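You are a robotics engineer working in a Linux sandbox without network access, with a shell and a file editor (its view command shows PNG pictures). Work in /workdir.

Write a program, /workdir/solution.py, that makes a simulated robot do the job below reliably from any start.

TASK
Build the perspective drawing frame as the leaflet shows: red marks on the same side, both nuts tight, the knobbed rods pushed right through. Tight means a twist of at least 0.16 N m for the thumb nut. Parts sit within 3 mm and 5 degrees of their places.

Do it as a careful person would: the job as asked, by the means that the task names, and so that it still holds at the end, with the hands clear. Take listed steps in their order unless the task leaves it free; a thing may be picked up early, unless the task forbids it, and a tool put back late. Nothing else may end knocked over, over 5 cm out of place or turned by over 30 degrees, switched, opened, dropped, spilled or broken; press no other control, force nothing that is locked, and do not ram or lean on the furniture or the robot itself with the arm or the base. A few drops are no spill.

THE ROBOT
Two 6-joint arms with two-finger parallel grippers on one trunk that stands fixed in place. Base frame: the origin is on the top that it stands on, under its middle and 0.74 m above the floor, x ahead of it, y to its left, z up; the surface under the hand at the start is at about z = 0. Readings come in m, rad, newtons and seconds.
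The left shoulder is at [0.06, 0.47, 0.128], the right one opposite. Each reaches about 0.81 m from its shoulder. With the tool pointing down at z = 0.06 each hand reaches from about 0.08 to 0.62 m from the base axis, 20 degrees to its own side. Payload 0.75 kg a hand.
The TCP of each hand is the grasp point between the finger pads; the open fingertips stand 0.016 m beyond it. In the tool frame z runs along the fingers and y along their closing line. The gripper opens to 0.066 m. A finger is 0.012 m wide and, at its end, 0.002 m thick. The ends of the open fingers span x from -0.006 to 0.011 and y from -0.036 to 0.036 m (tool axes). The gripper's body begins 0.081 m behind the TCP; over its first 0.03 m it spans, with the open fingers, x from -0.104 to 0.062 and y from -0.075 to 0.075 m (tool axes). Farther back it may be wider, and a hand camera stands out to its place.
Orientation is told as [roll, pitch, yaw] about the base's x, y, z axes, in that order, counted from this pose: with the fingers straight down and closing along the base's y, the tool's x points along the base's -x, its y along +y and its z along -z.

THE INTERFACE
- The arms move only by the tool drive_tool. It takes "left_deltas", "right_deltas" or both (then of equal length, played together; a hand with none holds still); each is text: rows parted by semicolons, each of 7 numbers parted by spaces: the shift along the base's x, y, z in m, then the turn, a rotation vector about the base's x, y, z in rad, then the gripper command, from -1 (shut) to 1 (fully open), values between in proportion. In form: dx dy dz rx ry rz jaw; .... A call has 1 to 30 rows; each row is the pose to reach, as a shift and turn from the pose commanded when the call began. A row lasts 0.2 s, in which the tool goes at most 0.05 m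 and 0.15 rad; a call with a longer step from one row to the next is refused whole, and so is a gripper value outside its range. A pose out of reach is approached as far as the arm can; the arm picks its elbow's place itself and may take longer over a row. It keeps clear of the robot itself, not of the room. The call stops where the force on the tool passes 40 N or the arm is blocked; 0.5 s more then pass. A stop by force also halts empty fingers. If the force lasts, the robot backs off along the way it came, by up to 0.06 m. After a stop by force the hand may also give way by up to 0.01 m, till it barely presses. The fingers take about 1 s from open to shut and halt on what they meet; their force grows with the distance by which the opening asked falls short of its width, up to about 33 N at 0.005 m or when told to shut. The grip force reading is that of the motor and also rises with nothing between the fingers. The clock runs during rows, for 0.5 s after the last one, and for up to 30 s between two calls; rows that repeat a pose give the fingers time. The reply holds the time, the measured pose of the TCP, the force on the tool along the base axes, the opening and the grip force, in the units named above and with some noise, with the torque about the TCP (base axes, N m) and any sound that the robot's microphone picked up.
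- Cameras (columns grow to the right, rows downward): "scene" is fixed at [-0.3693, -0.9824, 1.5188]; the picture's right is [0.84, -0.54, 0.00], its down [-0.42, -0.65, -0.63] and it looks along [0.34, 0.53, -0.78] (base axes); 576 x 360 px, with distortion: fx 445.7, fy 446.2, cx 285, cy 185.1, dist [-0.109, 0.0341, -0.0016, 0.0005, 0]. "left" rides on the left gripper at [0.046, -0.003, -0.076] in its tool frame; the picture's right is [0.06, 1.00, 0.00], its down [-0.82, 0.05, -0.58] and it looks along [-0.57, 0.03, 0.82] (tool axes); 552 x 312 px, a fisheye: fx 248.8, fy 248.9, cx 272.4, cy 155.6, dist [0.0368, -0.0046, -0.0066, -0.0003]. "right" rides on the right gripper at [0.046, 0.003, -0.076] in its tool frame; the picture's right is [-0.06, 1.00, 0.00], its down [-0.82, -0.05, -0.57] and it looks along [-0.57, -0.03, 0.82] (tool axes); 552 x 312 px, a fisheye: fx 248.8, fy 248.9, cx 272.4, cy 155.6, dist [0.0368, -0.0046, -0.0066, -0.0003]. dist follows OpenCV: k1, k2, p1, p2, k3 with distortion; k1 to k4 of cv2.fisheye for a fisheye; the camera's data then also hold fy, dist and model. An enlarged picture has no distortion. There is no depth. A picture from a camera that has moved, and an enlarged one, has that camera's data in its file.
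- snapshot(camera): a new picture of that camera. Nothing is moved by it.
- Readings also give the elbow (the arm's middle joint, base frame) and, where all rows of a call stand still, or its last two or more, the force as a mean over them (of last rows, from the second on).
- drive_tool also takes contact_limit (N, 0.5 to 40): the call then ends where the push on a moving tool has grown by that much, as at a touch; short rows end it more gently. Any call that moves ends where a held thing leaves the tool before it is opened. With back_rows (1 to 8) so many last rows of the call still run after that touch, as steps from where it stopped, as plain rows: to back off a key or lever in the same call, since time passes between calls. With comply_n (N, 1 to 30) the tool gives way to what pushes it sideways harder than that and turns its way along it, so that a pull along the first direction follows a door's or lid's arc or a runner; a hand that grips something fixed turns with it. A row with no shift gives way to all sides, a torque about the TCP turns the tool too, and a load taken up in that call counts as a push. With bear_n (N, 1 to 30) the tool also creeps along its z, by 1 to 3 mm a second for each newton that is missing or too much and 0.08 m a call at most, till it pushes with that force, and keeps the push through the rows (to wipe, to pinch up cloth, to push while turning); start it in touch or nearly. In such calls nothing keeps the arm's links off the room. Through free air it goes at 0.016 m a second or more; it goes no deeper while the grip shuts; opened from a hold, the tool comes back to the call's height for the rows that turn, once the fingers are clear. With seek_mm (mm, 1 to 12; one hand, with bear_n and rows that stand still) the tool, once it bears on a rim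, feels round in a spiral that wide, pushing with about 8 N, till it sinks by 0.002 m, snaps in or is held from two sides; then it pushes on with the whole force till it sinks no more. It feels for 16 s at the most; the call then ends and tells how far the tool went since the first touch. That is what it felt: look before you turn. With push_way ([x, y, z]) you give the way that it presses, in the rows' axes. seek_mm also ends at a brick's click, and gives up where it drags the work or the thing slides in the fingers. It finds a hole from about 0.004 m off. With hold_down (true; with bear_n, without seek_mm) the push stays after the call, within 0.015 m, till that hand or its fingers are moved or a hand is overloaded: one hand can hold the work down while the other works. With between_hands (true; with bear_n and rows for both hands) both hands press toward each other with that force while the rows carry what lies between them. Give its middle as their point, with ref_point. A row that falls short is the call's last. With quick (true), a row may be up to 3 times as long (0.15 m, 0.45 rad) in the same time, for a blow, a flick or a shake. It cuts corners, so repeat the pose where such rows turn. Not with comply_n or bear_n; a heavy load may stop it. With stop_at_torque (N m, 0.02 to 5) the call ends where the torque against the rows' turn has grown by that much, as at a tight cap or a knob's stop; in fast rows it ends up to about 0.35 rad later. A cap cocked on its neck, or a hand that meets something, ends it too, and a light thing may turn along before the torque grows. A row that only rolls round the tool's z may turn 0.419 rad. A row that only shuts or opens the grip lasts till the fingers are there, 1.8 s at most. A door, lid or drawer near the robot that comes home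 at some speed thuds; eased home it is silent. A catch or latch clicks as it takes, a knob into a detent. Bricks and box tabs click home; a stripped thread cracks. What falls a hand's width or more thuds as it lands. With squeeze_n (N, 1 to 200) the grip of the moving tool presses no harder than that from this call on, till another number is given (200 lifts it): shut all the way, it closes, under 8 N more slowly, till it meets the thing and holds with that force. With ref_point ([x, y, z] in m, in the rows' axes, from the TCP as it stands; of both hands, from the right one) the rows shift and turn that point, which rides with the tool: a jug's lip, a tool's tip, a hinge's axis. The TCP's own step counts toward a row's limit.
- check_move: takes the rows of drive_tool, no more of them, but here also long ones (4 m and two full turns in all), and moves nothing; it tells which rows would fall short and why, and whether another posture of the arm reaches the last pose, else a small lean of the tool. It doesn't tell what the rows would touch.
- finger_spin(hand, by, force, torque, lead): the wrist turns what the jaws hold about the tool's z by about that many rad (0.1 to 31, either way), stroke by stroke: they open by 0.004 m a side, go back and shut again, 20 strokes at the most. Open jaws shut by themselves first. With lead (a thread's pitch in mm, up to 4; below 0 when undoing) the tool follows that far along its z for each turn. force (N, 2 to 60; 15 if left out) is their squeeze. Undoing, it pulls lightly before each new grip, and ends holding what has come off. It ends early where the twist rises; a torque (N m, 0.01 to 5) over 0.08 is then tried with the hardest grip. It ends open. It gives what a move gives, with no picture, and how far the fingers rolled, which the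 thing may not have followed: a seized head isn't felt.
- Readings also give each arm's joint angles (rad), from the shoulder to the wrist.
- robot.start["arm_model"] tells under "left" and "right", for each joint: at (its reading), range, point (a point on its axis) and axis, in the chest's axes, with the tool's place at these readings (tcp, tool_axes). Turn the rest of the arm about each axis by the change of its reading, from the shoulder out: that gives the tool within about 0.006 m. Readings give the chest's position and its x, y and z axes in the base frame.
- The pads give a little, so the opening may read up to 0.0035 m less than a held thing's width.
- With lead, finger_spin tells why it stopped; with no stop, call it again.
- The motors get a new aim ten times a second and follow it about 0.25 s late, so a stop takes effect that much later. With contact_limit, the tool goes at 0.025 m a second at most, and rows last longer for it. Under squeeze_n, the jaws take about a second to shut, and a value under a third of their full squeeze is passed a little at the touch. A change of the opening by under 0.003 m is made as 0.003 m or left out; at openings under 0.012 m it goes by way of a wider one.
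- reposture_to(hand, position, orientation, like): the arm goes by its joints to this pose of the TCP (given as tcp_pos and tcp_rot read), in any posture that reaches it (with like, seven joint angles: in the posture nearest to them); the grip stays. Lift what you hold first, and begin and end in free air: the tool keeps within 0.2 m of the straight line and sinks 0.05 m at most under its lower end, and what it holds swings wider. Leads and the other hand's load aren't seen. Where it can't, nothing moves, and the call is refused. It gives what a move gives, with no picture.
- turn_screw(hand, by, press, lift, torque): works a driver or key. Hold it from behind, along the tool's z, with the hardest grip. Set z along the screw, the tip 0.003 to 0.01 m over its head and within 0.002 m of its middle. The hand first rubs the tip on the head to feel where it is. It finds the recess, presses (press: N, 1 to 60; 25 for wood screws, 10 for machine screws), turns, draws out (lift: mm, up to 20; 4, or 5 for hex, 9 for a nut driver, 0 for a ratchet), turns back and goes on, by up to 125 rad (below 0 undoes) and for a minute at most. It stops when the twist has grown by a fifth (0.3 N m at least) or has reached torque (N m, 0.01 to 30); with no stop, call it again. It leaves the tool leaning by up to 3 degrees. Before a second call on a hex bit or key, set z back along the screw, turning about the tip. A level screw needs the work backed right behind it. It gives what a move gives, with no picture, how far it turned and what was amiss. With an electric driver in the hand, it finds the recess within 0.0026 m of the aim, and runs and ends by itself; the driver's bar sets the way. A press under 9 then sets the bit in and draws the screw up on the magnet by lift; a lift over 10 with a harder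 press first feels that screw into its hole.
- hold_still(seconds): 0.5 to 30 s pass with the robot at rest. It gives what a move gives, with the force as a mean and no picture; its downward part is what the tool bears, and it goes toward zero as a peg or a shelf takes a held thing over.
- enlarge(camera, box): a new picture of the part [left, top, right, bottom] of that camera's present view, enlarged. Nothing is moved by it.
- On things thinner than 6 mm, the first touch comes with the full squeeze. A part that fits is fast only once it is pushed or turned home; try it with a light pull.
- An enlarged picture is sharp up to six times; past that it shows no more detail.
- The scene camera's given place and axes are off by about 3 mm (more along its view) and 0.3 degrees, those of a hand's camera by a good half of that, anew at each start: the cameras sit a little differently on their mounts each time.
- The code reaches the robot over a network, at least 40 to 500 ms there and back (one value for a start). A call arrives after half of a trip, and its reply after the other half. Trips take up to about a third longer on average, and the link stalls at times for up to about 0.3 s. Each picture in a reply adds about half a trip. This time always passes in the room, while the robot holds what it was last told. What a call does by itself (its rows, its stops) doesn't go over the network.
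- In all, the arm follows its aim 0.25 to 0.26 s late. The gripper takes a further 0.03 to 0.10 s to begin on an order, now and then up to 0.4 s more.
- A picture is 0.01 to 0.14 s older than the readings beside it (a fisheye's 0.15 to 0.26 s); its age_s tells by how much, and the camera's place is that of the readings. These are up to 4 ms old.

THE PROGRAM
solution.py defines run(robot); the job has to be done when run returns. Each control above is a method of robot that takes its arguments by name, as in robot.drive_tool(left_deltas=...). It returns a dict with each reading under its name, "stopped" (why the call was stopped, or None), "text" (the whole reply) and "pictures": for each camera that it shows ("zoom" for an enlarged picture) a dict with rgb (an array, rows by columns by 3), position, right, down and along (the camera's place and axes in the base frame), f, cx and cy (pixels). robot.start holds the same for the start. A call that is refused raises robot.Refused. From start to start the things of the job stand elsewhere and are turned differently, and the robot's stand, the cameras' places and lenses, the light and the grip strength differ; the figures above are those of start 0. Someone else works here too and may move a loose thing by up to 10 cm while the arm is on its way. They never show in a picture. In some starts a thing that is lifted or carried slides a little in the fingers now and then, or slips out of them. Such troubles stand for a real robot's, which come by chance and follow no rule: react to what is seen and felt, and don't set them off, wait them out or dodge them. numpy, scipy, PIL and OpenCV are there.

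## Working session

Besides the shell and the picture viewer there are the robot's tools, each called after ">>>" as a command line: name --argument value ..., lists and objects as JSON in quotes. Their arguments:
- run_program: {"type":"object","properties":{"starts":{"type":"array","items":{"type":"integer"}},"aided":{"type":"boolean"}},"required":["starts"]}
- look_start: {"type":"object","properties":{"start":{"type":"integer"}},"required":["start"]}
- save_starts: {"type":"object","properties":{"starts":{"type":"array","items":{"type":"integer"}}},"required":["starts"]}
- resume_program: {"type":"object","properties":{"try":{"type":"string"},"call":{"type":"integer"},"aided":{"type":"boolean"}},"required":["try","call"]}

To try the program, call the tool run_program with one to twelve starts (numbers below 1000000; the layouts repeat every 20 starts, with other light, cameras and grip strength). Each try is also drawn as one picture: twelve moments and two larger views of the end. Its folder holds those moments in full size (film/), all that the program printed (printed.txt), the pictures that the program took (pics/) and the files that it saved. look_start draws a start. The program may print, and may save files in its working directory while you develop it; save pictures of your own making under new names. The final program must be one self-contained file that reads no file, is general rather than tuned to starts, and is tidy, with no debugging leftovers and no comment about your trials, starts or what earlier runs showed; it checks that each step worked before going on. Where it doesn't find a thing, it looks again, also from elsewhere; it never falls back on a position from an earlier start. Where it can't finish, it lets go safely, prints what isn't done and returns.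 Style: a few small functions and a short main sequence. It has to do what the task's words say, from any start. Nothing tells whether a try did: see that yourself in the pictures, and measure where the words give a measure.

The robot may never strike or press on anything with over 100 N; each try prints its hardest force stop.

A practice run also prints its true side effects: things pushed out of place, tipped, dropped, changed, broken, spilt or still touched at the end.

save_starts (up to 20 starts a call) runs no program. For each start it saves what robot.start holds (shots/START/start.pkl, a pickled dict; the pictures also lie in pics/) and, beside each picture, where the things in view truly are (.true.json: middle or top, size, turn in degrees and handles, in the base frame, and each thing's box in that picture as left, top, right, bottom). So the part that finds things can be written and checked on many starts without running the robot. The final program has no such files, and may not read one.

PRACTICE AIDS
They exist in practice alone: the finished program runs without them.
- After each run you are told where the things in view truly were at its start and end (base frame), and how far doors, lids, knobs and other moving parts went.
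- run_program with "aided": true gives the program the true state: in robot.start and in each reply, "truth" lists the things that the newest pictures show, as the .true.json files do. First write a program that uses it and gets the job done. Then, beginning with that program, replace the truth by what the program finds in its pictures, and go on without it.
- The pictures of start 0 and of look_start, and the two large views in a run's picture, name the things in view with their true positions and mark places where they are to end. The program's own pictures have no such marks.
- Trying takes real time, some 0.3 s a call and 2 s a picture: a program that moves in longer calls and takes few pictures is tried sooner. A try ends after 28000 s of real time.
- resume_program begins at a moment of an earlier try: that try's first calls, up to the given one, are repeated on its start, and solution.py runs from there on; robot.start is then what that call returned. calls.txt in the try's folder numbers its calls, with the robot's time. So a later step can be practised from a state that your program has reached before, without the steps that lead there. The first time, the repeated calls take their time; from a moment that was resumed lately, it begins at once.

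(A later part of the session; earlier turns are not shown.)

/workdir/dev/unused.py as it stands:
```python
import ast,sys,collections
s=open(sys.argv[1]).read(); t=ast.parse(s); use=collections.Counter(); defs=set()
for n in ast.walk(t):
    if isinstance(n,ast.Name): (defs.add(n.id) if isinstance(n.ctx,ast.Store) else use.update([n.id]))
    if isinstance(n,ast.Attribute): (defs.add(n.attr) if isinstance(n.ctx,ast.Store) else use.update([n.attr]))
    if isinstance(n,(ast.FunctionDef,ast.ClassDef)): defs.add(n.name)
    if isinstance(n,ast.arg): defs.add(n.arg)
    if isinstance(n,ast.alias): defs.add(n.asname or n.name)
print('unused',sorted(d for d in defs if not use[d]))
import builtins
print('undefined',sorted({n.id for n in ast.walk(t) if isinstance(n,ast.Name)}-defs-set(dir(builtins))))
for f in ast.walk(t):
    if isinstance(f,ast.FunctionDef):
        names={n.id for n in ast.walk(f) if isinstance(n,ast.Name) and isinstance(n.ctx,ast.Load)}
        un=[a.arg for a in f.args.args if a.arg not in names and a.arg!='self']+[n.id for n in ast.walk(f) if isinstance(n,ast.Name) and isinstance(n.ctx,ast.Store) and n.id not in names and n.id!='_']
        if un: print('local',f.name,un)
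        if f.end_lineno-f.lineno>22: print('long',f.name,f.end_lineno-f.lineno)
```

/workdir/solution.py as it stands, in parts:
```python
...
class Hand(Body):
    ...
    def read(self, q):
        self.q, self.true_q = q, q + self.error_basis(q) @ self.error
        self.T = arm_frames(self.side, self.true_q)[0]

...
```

```bash
cd /workdir; cp -r src keep/src_045_sweep; cp keep/src_044/*.py src/; cat src/[a-y]_*.py > solution.py; python3 dev/unused.py solution.py; awk 'length>120' solution.py | wc -l; wc solution.py; python3 -c "import ast;ast.parse(open('solution.py').read())"; cp solution.py keep/solution_045.py; cat src/m_main.py; cat dev/bo.sh
```

```text
unused ['_']
undefined ['trouble']
long plan_carry 24
long plan_relay 24
long guesses 23
long route 27
0
  2494  14798 114435 solution.py


# ---------------------------------------------------------------- when something goes wrong

ATTEMPTS = 6


def put_back(world, arm):
    """Return the held part to where it was taken from, or else leave it at some other place."""
    part = arm.held
    for parent, T in itertools.chain([part.origin], places(world, part)):
        goals = shift(Z * 0.004) @ (parent.world @ T if parent else T) @ part.kind.twins
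        carry = held_plan(world, arm, goals, 0)
        if carry.arm:
            return leave_at(world, arm, parent, T @ part.kind.twins[carry.goal])
    raise Trouble(f"no place is found for the {part.name}")


def find_fallen(world, part, views, area):
    """Whether the pictures show a part that may lie or lean anyhow; it is then looked at from all round."""
    tops = [0, 37 * MM] + [173 * MM] * (part.name == "nut")
    rests = [shift(Z * top) @ rest for rest in part.kind.rests + LANDINGS.get(part.name, []) for top in tops]
    if not Search(world, part, views, area=area).finds(rests, LEANING):
        return False
    return Search(world, part, world.look_round(part.middle), area=part.surroundings(0.04)).finds(rests, LEANING)


def find_again(world, thing, views, area=TABLE):
    """Whether the pictures show the thing, where it was or elsewhere."""
    search = Search(world, thing, views)
    if search.stays():
        return True
    if thing.built:
        return False
    return find_fallen(world, thing, views, area) if thing.kind.holds else search.finds(thing.kind.rests)


def look_again(world):
    """Look the table over anew, and search for what is no longer where it was."""
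    doubted, views = [thing for thing in world.things if thing.parent is None or thing is world.in_work], []
    for stations in (SURVEY, SECOND_SURVEY):
        views += world.survey(stations)
        doubted = [thing for thing in doubted if not find_again(world, thing, views)]
        if all(thing.built or thing.name == "leaflet" for thing in doubted):
            return
    raise Trouble("lost: " + ", ".join(thing.name for thing in doubted))


def find_dropped(world, arm):
    """Whether a part that has left the fingers is found: at its destination, at its origin, or below the hand."""
    part, arm.held = arm.held, None
    below, area = part.middle * (1, 1, 0) + 20 * MM * Z, part.surroundings(0.13)
    part.parent, part.T = part.destination
    world.belief.reset(part, spread(2, 2))
    arm.grip(arm.opening + GAPE)
    arm.rise(HIGH)
    views = world.look_round(below)
    if Search(world, part, views).stays():
        return True
    part.parent, part.T = part.origin
    return find_again(world, part, views, area)


def recover(world, keep):
    """Get ready for a new attempt, with the part still in the hand if it is to be kept."""
    for arm in world.arms:
        if arm.holding and keep:
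            return
        if arm.holding:
            put_back(world, arm)
        elif arm.held and find_dropped(world, arm):
            return
        arm.rise(HIGH)
    look_again(world)


def persist(world, action, *args):
    """Do an action, with a few new attempts if it fails."""
    for attempt in range(ATTEMPTS):
        try:
            if attempt:
                recover(world, keep=action is install and attempt % 2 == 1)
            return action(world, *args)
        except Trouble:
            if attempt == ATTEMPTS - 1:
                raise


def withdraw(world):
    """Leave the hands empty and clear of the work."""
    for arm in world.arms:
        try:
            if arm.holding:
                put_back(world, arm)
            arm.jaw = OPEN
            world.park(arm)
        except Trouble as trouble:
            print("The hand is not clear:", trouble)


def bring_board(world):
    """Push the board to where both hands reach all of it."""
    for _ in range(24):
        if not persist(world, move_board):
            break


def build(world):
    for step in steps(world):
        persist(world, install, *step)


def run(robot):
    world = World(robot)
    try:
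        find_all(world)
        bring_board(world)
        build(world)
        persist(world, true_up)
        print("The frame is built, and its parts are seen to be in their places.")
    except (Trouble, robot.Refused) as trouble:
        loose = ", ".join(thing.name for thing in world.things if thing.kind.holds and not thing.built)
        print(f"The frame is not finished: {trouble}." + f" Not built in: {loose}." * bool(loose))
    withdraw(world)
#!/bin/bash
# bo.sh RUN: troubles and outcome of each start of a batch
cd /workdir; for d in runs/$1*; do echo "== $d $(cat $d/printed.txt | head -3 | cut -c1-150)"; grep "TROUBLE\|GONE\|NOT FOUND\|Error\|TOO HIGH\|REFUSED\|OUT OF\|push_home [^k]\|left the tool" $d/trace.txt | awk '{k=$1; if(k!=l)print; l=k}' | cut -c1-${W:-125} | head -${N:-6}; done
```

>>> run_program --starts '[410,411,412,413,414,415,416,417,418,419]'

```text
start 410: the program ran to its end; ended at 3128 s after 1567 calls; force stops 0; side effects: none; picture: runs/045_start410/film.png
truly, at the start (base frame, m): weighted base board middle [0.252, 0.072, 0.019], turned 21.0 degrees; drilled upright middle [0.288, 0.39, 0.09], turned -120.0 degrees; drilled upright middle [0.255, 0.334, 0.09], turned -120.0 degrees; plain grid rod middle [0.231, 0.425, 0.085], turned -123.0 degrees; plain grid rod middle [0.204, 0.39, 0.085], turned -120.0 degrees; plain grid rod middle [0.182, 0.351, 0.085], turned -120.0 degrees; sight post middle [0.383, 0.476, 0.031], turned -2.0 degrees; peep sight middle [0.16, 0.308, 0.043], turned -120.0 degrees; knobbed grid rod middle [0.384, -0.234, 0.02], turned 165.0 degrees; knobbed grid rod middle [0.432, -0.247, 0.02], turned 165.0 degrees; head rail middle [0.163, -0.239, 0.008], turned 49.0 degrees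; thumb nut middle [0.451, 0.078, 0.009], turned 93.0 degrees; thumb nut middle [0.504, -0.227, 0.009], turned -98.0 degrees; drilled stand middle [0.223, 0.347, 0.015], turned -120.0 degrees; notched rest middle [0.409, -0.238, 0.012], turned -105.0 degrees; leaflet middle [0.615, 0.1, 0.133], turned -91.0 degrees
truly, at the end (base frame, m): weighted base board middle [0.228, 0.035, 0.019], turned -88.0 degrees; drilled upright middle [0.291, 0.128, 0.097], turned 91.0 degrees; drilled upright middle [0.296, -0.053, 0.097], turned 92.0 degrees; plain grid rod middle [0.305, -0.003, 0.092], turned 113.0 degrees; plain grid rod middle [0.302, 0.077, 0.092], turned 32.0 degrees; plain grid rod middle [0.303, 0.037, 0.092], turned -94.0 degrees; sight post middle [0.153, 0.033, 0.042], turned 92.0 degrees; peep sight middle [0.153, 0.034, 0.085], turned -88.0 degrees; knobbed grid rod middle [0.294, 0.033, 0.116], turned -178.0 degrees; knobbed grid rod middle [0.294, 0.033, 0.076], turned -178.0 degrees; head rail middle [0.297, 0.038, 0.165], turned -88.0 degrees; thumb nut middle [0.291, 0.128, 0.181], turned -27.0 degrees; thumb nut middle [0.296, -0.053, 0.181], turned -48.0 degrees; drilled stand middle [0.335, 0.27, 0.015], turned -139.0 degrees; notched rest middle [0.407, -0.237, 0.012], turned -105.0 degrees
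A thumb nut is tightened with about 0.17 N m.
A thumb nut is tightened with about 0.16 N m.
The frame is built, and its parts are seen to be in their places.

start 411: the program ran to its end; ended at 1265 s after 637 calls; force stops 0; side effects: none; picture: runs/045_start411/film.png
truly, at the start (base frame, m): weighted base board middle [0.238, 0.032, 0.019], turned -104.0 degrees; drilled upright middle [0.316, 0.365, 0.09], turned -89.0 degrees; drilled upright middle [0.318, 0.3, 0.09], turned -89.0 degrees; plain grid rod middle [0.244, 0.366, 0.085], turned -89.0 degrees; plain grid rod middle [0.245, 0.321, 0.085], turned -89.0 degrees; plain grid rod middle [0.246, 0.276, 0.085], turned -89.0 degrees; sight post middle [0.245, 0.43, 0.031], turned 161.0 degrees; peep sight middle [0.249, 0.228, 0.043], turned -89.0 degrees; knobbed grid rod middle [0.339, -0.29, 0.02], turned -179.0 degrees; knobbed grid rod middle [0.389, -0.289, 0.02], turned -179.0 degrees; head rail middle [0.189, -0.325, 0.008], turned 104.0 degrees; thumb nut middle [0.418, -0.053, 0.009], turned 118.0 degrees; thumb nut middle [0.469, -0.167, 0.009], turned -167.0 degrees; drilled stand middle [0.283, 0.294, 0.015], turned -89.0 degrees; leaflet middle [0.56, 0.119, 0.133], turned -91.0 degrees; notched rest middle [0.364, -0.286, 0.012], turned -88.0 degrees
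truly, at the end (base frame, m): weighted base board middle [0.212, 0.039, 0.019], turned -93.0 degrees; drilled upright middle [0.273, -0.055, 0.097], turned -94.0 degrees; drilled upright middle [0.282, 0.126, 0.097], turned -94.0 degrees; plain grid rod middle [0.285, -0.004, 0.092], turned 158.0 degrees; plain grid rod middle [0.287, 0.035, 0.092], turned -88.0 degrees; plain grid rod middle [0.289, 0.076, 0.092], turned -56.0 degrees; sight post middle [0.137, 0.044, 0.042], turned 87.0 degrees; peep sight middle [0.137, 0.044, 0.085], turned -94.0 degrees; knobbed grid rod middle [0.277, 0.031, 0.076], turned 174.0 degrees; knobbed grid rod middle [0.277, 0.031, 0.116], turned 174.0 degrees; head rail middle [0.281, 0.035, 0.165], turned -92.0 degrees; thumb nut middle [0.282, 0.126, 0.182], turned 161.0 degrees; thumb nut middle [0.273, -0.055, 0.181], turned 19.0 degrees; drilled stand middle [0.282, 0.295, 0.015], turned -88.0 degrees; notched rest middle [0.363, -0.286, 0.012], turned -89.0 degrees
A thumb nut is tightened with about 0.22 N m.
A thumb nut is tightened with about 0.23 N m.
The frame is built, and its parts are seen to be in their places.

start 412: the program ran to its end; ended at 1758 s after 710 calls; force stops 0; side effects: none; picture: runs/045_start412/film.png
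truly, at the start (base frame, m): weighted base board middle [0.331, -0.044, 0.019], turned -5.0 degrees; drilled upright middle [0.242, 0.326, 0.09], turned -59.0 degrees; drilled upright middle [0.276, 0.271, 0.09], turned -59.0 degrees; plain grid rod middle [0.179, 0.291, 0.085], turned -59.0 degrees; plain grid rod middle [0.202, 0.253, 0.085], turned -59.0 degrees; plain grid rod middle [0.225, 0.215, 0.085], turned -59.0 degrees; sight post middle [0.422, 0.343, 0.031], turned 24.0 degrees; peep sight middle [0.252, 0.175, 0.043], turned -59.0 degrees; knobbed grid rod middle [0.366, -0.337, 0.02], turned -168.0 degrees; knobbed grid rod middle [0.415, -0.326, 0.02], turned -168.0 degrees; head rail middle [0.089, -0.267, 0.008], turned -66.0 degrees; thumb nut middle [0.483, -0.22, 0.009], turned 176.0 degrees; thumb nut middle [0.494, -0.324, 0.009], turned -108.0 degrees; drilled stand middle [0.248, 0.248, 0.015], turned -59.0 degrees; notched rest middle [0.39, -0.328, 0.012], turned -78.0 degrees; leaflet middle [0.631, -0.023, 0.133], turned -93.0 degrees
truly, at the end (base frame, m): weighted base board middle [0.223, -0.012, 0.019], turned -95.0 degrees; drilled upright middle [0.28, -0.109, 0.097], turned -96.0 degrees; drilled upright middle [0.296, 0.073, 0.097], turned -98.0 degrees; plain grid rod middle [0.298, -0.019, 0.092], turned -98.0 degrees; plain grid rod middle [0.302, 0.021, 0.092], turned 60.0 degrees; plain grid rod middle [0.294, -0.059, 0.092], turned -100.0 degrees; sight post middle [0.148, -0.006, 0.042], turned -95.0 degrees; peep sight middle [0.148, -0.006, 0.085], turned -95.0 degrees; knobbed grid rod middle [0.288, -0.023, 0.076], turned 175.0 degrees; knobbed grid rod middle [0.288, -0.023, 0.116], turned 175.0 degrees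; head rail middle [0.292, -0.018, 0.165], turned -95.0 degrees; thumb nut middle [0.296, 0.073, 0.181], turned -163.0 degrees; thumb nut middle [0.28, -0.109, 0.181], turned 105.0 degrees; drilled stand middle [0.248, 0.249, 0.015], turned -59.0 degrees; notched rest middle [0.39, -0.328, 0.012], turned -78.0 degrees
A thumb nut is tightened with about 0.23 N m.
A thumb nut is tightened with about 0.20 N m.
The frame is built, and its parts are seen to be in their places.

start 413: the program ran to its end; ended at 1559 s after 704 calls; force stops 2, the hardest at 40 N; side effects: none; picture: runs/045_start413/film.png
truly, at the start (base frame, m): weighted base board middle [0.27, 0.011, 0.019], turned 172.0 degrees; drilled upright middle [0.336, 0.346, 0.09], turned -108.0 degrees; drilled upright middle [0.316, 0.284, 0.09], turned -108.0 degrees; plain grid rod middle [0.268, 0.371, 0.085], turned -108.0 degrees; plain grid rod middle [0.254, 0.328, 0.085], turned -108.0 degrees; plain grid rod middle [0.241, 0.285, 0.085], turned -108.0 degrees; sight post middle [0.402, 0.378, 0.031], turned 137.0 degrees; peep sight middle [0.228, 0.238, 0.043], turned -108.0 degrees; knobbed grid rod middle [0.292, -0.264, 0.02], turned 178.0 degrees; knobbed grid rod middle [0.342, -0.265, 0.02], turned 178.0 degrees; head rail middle [0.122, -0.273, 0.008], turned 22.0 degrees; thumb nut middle [0.381, -0.138, 0.009], turned -91.0 degrees; thumb nut middle [0.436, -0.232, 0.009], turned 177.0 degrees; drilled stand middle [0.281, 0.29, 0.015], turned -108.0 degrees; notched rest middle [0.317, -0.262, 0.012], turned -92.0 degrees; leaflet middle [0.555, 0.032, 0.133], turned -83.0 degrees
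truly, at the end (base frame, m): weighted base board middle [0.232, 0.028, 0.019], turned -91.0 degrees; drilled upright middle [0.295, -0.064, 0.097], turned -92.0 degrees; drilled upright middle [0.299, 0.117, 0.097], turned -93.0 degrees; plain grid rod middle [0.305, -0.014, 0.092], turned -117.0 degrees; plain grid rod middle [0.306, 0.027, 0.092], turned -92.0 degrees; plain grid rod middle [0.308, 0.066, 0.092], turned -51.0 degrees; sight post middle [0.156, 0.03, 0.042], turned -91.0 degrees; peep sight middle [0.156, 0.031, 0.085], turned -91.0 degrees; knobbed grid rod middle [0.297, 0.021, 0.116], turned 177.0 degrees; knobbed grid rod middle [0.297, 0.022, 0.076], turned 177.0 degrees; head rail middle [0.3, 0.026, 0.165], turned -91.0 degrees; thumb nut middle [0.299, 0.117, 0.182], turned 32.0 degrees; thumb nut middle [0.295, -0.064, 0.181], turned -145.0 degrees; drilled stand middle [0.279, 0.291, 0.015], turned -108.0 degrees; notched rest middle [0.316, -0.262, 0.012], turned -91.0 degrees
A thumb nut is tightened with about 0.23 N m.
A thumb nut is tightened with about 0.22 N m.
The frame is built, and its parts are seen to be in their places.

start 414: the program ran to its end; ended at 1215 s after 640 calls; force stops 0; side effects: none; picture: runs/045_start414/film.png
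truly, at the start (base frame, m): weighted base board middle [0.189, 0.087, 0.019], turned -94.0 degrees; drilled upright middle [0.47, 0.31, 0.09], turned -96.0 degrees; drilled upright middle [0.462, 0.246, 0.09], turned -96.0 degrees; plain grid rod middle [0.398, 0.321, 0.085], turned -96.0 degrees; plain grid rod middle [0.393, 0.277, 0.085], turned -96.0 degrees; plain grid rod middle [0.388, 0.232, 0.085], turned -96.0 degrees; sight post middle [0.42, 0.384, 0.031], turned -177.0 degrees; peep sight middle [0.385, 0.184, 0.043], turned -96.0 degrees; knobbed grid rod middle [0.369, -0.232, 0.02], turned 166.0 degrees; knobbed grid rod middle [0.418, -0.244, 0.02], turned 166.0 degrees; head rail middle [0.228, -0.236, 0.008], turned 116.0 degrees; thumb nut middle [0.469, 0.046, 0.009], turned -76.0 degrees; thumb nut middle [0.517, -0.167, 0.009], turned 119.0 degrees; notched rest middle [0.394, -0.235, 0.012], turned -104.0 degrees; drilled stand middle [0.427, 0.245, 0.015], turned -96.0 degrees; leaflet middle [0.618, 0.11, 0.133], turned -92.0 degrees
truly, at the end (base frame, m): weighted base board middle [0.215, 0.018, 0.019], turned -88.0 degrees; drilled upright middle [0.284, -0.07, 0.097], turned -89.0 degrees; drilled upright middle [0.277, 0.111, 0.097], turned -89.0 degrees; plain grid rod middle [0.291, 0.021, 0.092], turned 24.0 degrees; plain grid rod middle [0.289, 0.061, 0.092], turned -88.0 degrees; plain grid rod middle [0.292, -0.019, 0.092], turned 140.0 degrees; sight post middle [0.14, 0.015, 0.042], turned 92.0 degrees; peep sight middle [0.14, 0.015, 0.085], turned -88.0 degrees; knobbed grid rod middle [0.28, 0.016, 0.116], turned 178.0 degrees; knobbed grid rod middle [0.281, 0.016, 0.076], turned 178.0 degrees; head rail middle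 [0.284, 0.02, 0.165], turned -87.0 degrees; thumb nut middle [0.277, 0.111, 0.182], turned -149.0 degrees; thumb nut middle [0.284, -0.07, 0.182], turned 179.0 degrees; notched rest middle [0.394, -0.235, 0.012], turned -104.0 degrees; drilled stand middle [0.427, 0.245, 0.015], turned -96.0 degrees
A thumb nut is tightened with about 0.23 N m.
A thumb nut is tightened with about 0.26 N m.
The frame is built, and its parts are seen to be in their places.

start 415: the program ran to its end; ended at 1664 s after 716 calls; force stops 0; side effects: none; picture: runs/045_start415/film.png
truly, at the start (base frame, m): weighted base board middle [0.205, 0.03, 0.019], turned -90.0 degrees; drilled upright middle [0.318, 0.339, 0.09], turned -127.0 degrees; drilled upright middle [0.279, 0.287, 0.09], turned -127.0 degrees; plain grid rod middle [0.263, 0.385, 0.085], turned -127.0 degrees; plain grid rod middle [0.236, 0.349, 0.085], turned -127.0 degrees; plain grid rod middle [0.208, 0.313, 0.085], turned -127.0 degrees; sight post middle [0.349, 0.417, 0.008], turned -29.0 degrees; peep sight middle [0.181, 0.273, 0.043], turned -127.0 degrees; knobbed grid rod middle [0.18, -0.216, 0.02], turned 157.0 degrees; knobbed grid rod middle [0.227, -0.235, 0.02], turned 157.0 degrees; head rail middle [0.036, -0.248, 0.008], turned 61.0 degrees; thumb nut middle [0.343, 0.005, 0.009], turned 93.0 degrees; thumb nut middle [0.342, -0.225, 0.009], turned 147.0 degrees; leaflet middle [0.489, 0.044, 0.133], turned -90.0 degrees; drilled stand middle [0.248, 0.304, 0.015], turned -127.0 degrees; notched rest middle [0.205, -0.223, 0.012], turned -112.0 degrees
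truly, at the end (base frame, m): weighted base board middle [0.205, 0.03, 0.019], turned -90.0 degrees; drilled upright middle [0.27, -0.061, 0.097], turned -90.0 degrees; drilled upright middle [0.27, 0.121, 0.097], turned -93.0 degrees; plain grid rod middle [0.28, -0.01, 0.092], turned -90.0 degrees; plain grid rod middle [0.28, 0.03, 0.092], turned -90.0 degrees; plain grid rod middle [0.28, 0.07, 0.092], turned -67.0 degrees; sight post middle [0.13, 0.03, 0.042], turned -90.0 degrees; peep sight middle [0.129, 0.03, 0.085], turned 90.0 degrees; knobbed grid rod middle [0.27, 0.025, 0.116], turned -180.0 degrees; knobbed grid rod middle [0.271, 0.025, 0.076], turned 180.0 degrees; head rail middle [0.274, 0.03, 0.165], turned -90.0 degrees; thumb nut middle [0.27, 0.121, 0.181], turned 119.0 degrees; thumb nut middle [0.27, -0.061, 0.181], turned -156.0 degrees; drilled stand middle [0.248, 0.305, 0.015], turned -127.0 degrees; notched rest middle [0.203, -0.223, 0.012], turned -112.0 degrees
A thumb nut is tightened with about 0.24 N m.
A thumb nut is tightened with about 0.26 N m.
The frame is built, and its parts are seen to be in their places.

start 416: the program ran to its end; ended at 1626 s after 752 calls; force stops 3, the hardest at 40 N; side effects: none; picture: runs/045_start416/film.png
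truly, at the start (base frame, m): weighted base board middle [0.171, 0.011, 0.019], turned 92.0 degrees; drilled upright middle [0.386, 0.329, 0.09], turned -119.0 degrees; plain grid rod middle [0.356, 0.423, 0.085], turned -119.0 degrees; plain grid rod middle [0.334, 0.384, 0.085], turned -119.0 degrees; plain grid rod middle [0.312, 0.344, 0.085], turned -119.0 degrees; sight post middle [0.197, 0.223, 0.031], turned 33.0 degrees; peep sight middle [0.291, 0.301, 0.043], turned -119.0 degrees; knobbed grid rod middle [0.3, -0.251, 0.02], turned 177.0 degrees; knobbed grid rod middle [0.35, -0.253, 0.02], turned 177.0 degrees; head rail middle [0.067, -0.259, 0.008], turned -98.0 degrees; thumb nut middle [0.328, -0.053, 0.009], turned 129.0 degrees; thumb nut middle [0.494, -0.196, 0.009], turned -100.0 degrees; drilled stand middle [0.353, 0.341, 0.015], turned -119.0 degrees; leaflet middle [0.58, 0.065, 0.133], turned -86.0 degrees; notched rest middle [0.325, -0.249, 0.012], turned -93.0 degrees
truly, at the end (base frame, m): weighted base board middle [0.221, 0.044, 0.019], turned -92.0 degrees; drilled upright middle [0.283, -0.049, 0.097], turned -93.0 degrees; drilled upright middle [0.289, 0.133, 0.097], turned -94.0 degrees; plain grid rod middle [0.294, 0.002, 0.092], turned -116.0 degrees; plain grid rod middle [0.296, 0.042, 0.092], turned -90.0 degrees; plain grid rod middle [0.297, 0.082, 0.092], turned -92.0 degrees; sight post middle [0.145, 0.047, 0.042], turned -92.0 degrees; peep sight middle [0.146, 0.046, 0.085], turned -92.0 degrees; knobbed grid rod middle [0.286, 0.037, 0.116], turned 178.0 degrees; knobbed grid rod middle [0.286, 0.037, 0.076], turned 178.0 degrees; head rail middle [0.29, 0.042, 0.165], turned -92.0 degrees; thumb nut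 middle [0.289, 0.133, 0.181], turned -25.0 degrees; thumb nut middle [0.283, -0.049, 0.181], turned 1.0 degrees; drilled stand middle [0.352, 0.342, 0.015], turned -119.0 degrees; notched rest middle [0.325, -0.249, 0.012], turned -93.0 degrees
A thumb nut is tightened with about 0.23 N m.
A thumb nut is tightened with about 0.19 N m.
The frame is built, and its parts are seen to be in their places.

start 417: the program ran to its end; ended at 1642 s after 712 calls; force stops 0; side effects: none; picture: runs/045_start417/film.png
truly, at the start (base frame, m): weighted base board middle [0.357, -0.127, 0.019], turned -82.0 degrees; drilled upright middle [0.416, 0.247, 0.09], turned -88.0 degrees; drilled upright middle [0.419, 0.182, 0.09], turned -88.0 degrees; plain grid rod middle [0.344, 0.247, 0.085], turned -88.0 degrees; plain grid rod middle [0.346, 0.202, 0.085], turned -88.0 degrees; plain grid rod middle [0.347, 0.157, 0.085], turned -88.0 degrees; sight post middle [0.238, 0.137, 0.031], turned 110.0 degrees; peep sight middle [0.351, 0.109, 0.043], turned -88.0 degrees; knobbed grid rod middle [0.302, -0.395, 0.02], turned 167.0 degrees; knobbed grid rod middle [0.351, -0.406, 0.02], turned 167.0 degrees; head rail middle [0.12, -0.185, 0.008], turned 135.0 degrees; thumb nut middle [0.579, -0.402, 0.009], turned 21.0 degrees; thumb nut middle [0.506, -0.466, 0.009], turned 51.0 degrees; drilled stand middle [0.384, 0.175, 0.015], turned -88.0 degrees; leaflet middle [0.615, -0.082, 0.133], turned -83.0 degrees; notched rest middle [0.327, -0.398, 0.012], turned -102.0 degrees
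truly, at the end (base frame, m): weighted base board middle [0.194, -0.022, 0.019], turned -86.0 degrees; drilled upright middle [0.265, -0.108, 0.097], turned -85.0 degrees; drilled upright middle [0.252, 0.074, 0.097], turned -87.0 degrees; plain grid rod middle [0.268, -0.016, 0.092], turned 165.0 degrees; plain grid rod middle [0.271, -0.056, 0.092], turned -88.0 degrees; plain grid rod middle [0.265, 0.024, 0.092], turned -86.0 degrees; sight post middle [0.118, -0.027, 0.042], turned -86.0 degrees; peep sight middle [0.119, -0.027, 0.085], turned -85.0 degrees; knobbed grid rod middle [0.259, -0.023, 0.116], turned -176.0 degrees; knobbed grid rod middle [0.259, -0.023, 0.076], turned -176.0 degrees; head rail middle [0.262, -0.018, 0.165], turned -86.0 degrees; thumb nut middle [0.265, -0.108, 0.181], turned 98.0 degrees; thumb nut middle [0.252, 0.074, 0.181], turned 1.0 degrees; notched rest middle [0.326, -0.397, 0.012], turned -102.0 degrees; drilled stand middle [0.382, 0.175, 0.015], turned -88.0 degrees
A thumb nut is tightened with about 0.19 N m.
A thumb nut is tightened with about 0.17 N m.
The frame is built, and its parts are seen to be in their places.

start 418: the program ran to its end; ended at 1539 s after 753 calls; force stops 5, the hardest at 40 N; side effects: none; picture: runs/045_start418/film.png
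truly, at the start (base frame, m): weighted base board middle [0.287, 0.029, 0.019], turned 103.0 degrees; drilled upright middle [0.407, 0.395, 0.09], turned -93.0 degrees; drilled upright middle [0.404, 0.331, 0.09], turned -93.0 degrees; plain grid rod middle [0.335, 0.402, 0.085], turned -93.0 degrees; plain grid rod middle [0.333, 0.357, 0.085], turned -93.0 degrees; plain grid rod middle [0.331, 0.312, 0.085], turned -93.0 degrees; peep sight middle [0.331, 0.264, 0.043], turned -93.0 degrees; knobbed grid rod middle [0.344, -0.255, 0.02], turned -179.0 degrees; knobbed grid rod middle [0.394, -0.254, 0.02], turned -179.0 degrees; head rail middle [0.194, -0.277, 0.008], turned -121.0 degrees; thumb nut middle [0.459, -0.235, 0.009], turned 69.0 degrees; thumb nut middle [0.515, -0.261, 0.009], turned -139.0 degrees; notched rest middle [0.369, -0.252, 0.012], turned -88.0 degrees; drilled stand middle [0.369, 0.327, 0.015], turned -93.0 degrees; leaflet middle [0.652, 0.067, 0.133], turned -90.0 degrees
truly, at the end (base frame, m): weighted base board middle [0.225, 0.024, 0.019], turned -95.0 degrees; drilled upright middle [0.283, -0.073, 0.097], turned -97.0 degrees; drilled upright middle [0.298, 0.109, 0.097], turned -97.0 degrees; plain grid rod middle [0.297, -0.023, 0.092], turned -99.0 degrees; plain grid rod middle [0.3, 0.017, 0.092], turned -120.0 degrees; plain grid rod middle [0.304, 0.057, 0.092], turned -73.0 degrees; sight post middle [0.151, 0.03, 0.042], turned 85.0 degrees; peep sight middle [0.151, 0.03, 0.085], turned -95.0 degrees; knobbed grid rod middle [0.29, 0.012, 0.076], turned 175.0 degrees; knobbed grid rod middle [0.29, 0.013, 0.116], turned 175.0 degrees; head rail middle [0.294, 0.018, 0.165], turned -94.0 degrees; thumb nut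 middle [0.298, 0.109, 0.181], turned 103.0 degrees; thumb nut middle [0.283, -0.073, 0.181], turned -107.0 degrees; drilled stand middle [0.368, 0.327, 0.015], turned -93.0 degrees; notched rest middle [0.369, -0.252, 0.012], turned -89.0 degrees
A thumb nut is tightened with about 0.24 N m.
A thumb nut is tightened with about 0.23 N m.
The frame is built, and its parts are seen to be in their places.

start 419: the program ran to its end; ended at 1721 s after 900 calls; force stops 0; side effects: none; picture: runs/045_start419/film.png
truly, at the start (base frame, m): weighted base board middle [0.384, -0.003, 0.019], turned -173.0 degrees; drilled upright middle [0.411, 0.327, 0.09], turned -85.0 degrees; drilled upright middle [0.416, 0.262, 0.09], turned -85.0 degrees; plain grid rod middle [0.339, 0.324, 0.085], turned -85.0 degrees; plain grid rod middle [0.342, 0.279, 0.085], turned -85.0 degrees; plain grid rod middle [0.346, 0.234, 0.085], turned -85.0 degrees; sight post middle [0.36, 0.414, 0.011], turned 66.0 degrees; peep sight middle [0.352, 0.187, 0.043], turned -85.0 degrees; knobbed grid rod middle [0.414, -0.329, 0.02], turned -178.0 degrees; knobbed grid rod middle [0.464, -0.326, 0.02], turned -178.0 degrees; head rail middle [0.285, -0.263, 0.008], turned 76.0 degrees; thumb nut middle [0.49, -0.154, 0.009], turned -156.0 degrees; thumb nut middle [0.521, -0.327, 0.009], turned -156.0 degrees; drilled stand middle [0.381, 0.254, 0.015], turned -85.0 degrees; notched rest middle [0.439, -0.324, 0.012], turned -87.0 degrees; leaflet middle [0.645, -0.018, 0.133], turned -91.0 degrees
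truly, at the end (base frame, m): weighted base board middle [0.212, 0.007, 0.019], turned -90.0 degrees; drilled upright middle [0.278, -0.083, 0.097], turned -91.0 degrees; drilled upright middle [0.276, 0.098, 0.097], turned -91.0 degrees; plain grid rod middle [0.287, -0.032, 0.092], turned -115.0 degrees; plain grid rod middle [0.286, 0.048, 0.092], turned -90.0 degrees; plain grid rod middle [0.287, 0.008, 0.092], turned -87.0 degrees; sight post middle [0.137, 0.007, 0.042], turned -90.0 degrees; peep sight middle [0.136, 0.007, 0.085], turned -90.0 degrees; knobbed grid rod middle [0.277, 0.003, 0.077], turned -179.0 degrees; knobbed grid rod middle [0.278, 0.003, 0.117], turned -179.0 degrees; head rail middle [0.281, 0.007, 0.165], turned -89.0 degrees; thumb nut middle [0.277, 0.098, 0.182], turned -82.0 degrees; thumb nut middle [0.279, -0.083, 0.182], turned -101.0 degrees; drilled stand middle [0.379, 0.255, 0.015], turned -86.0 degrees; notched rest middle [0.438, -0.324, 0.012], turned -86.0 degrees
A thumb nut is tightened with about 0.24 N m.
A thumb nut is tightened with about 0.23 N m.
The frame is built, and its parts are seen to be in their places.
```

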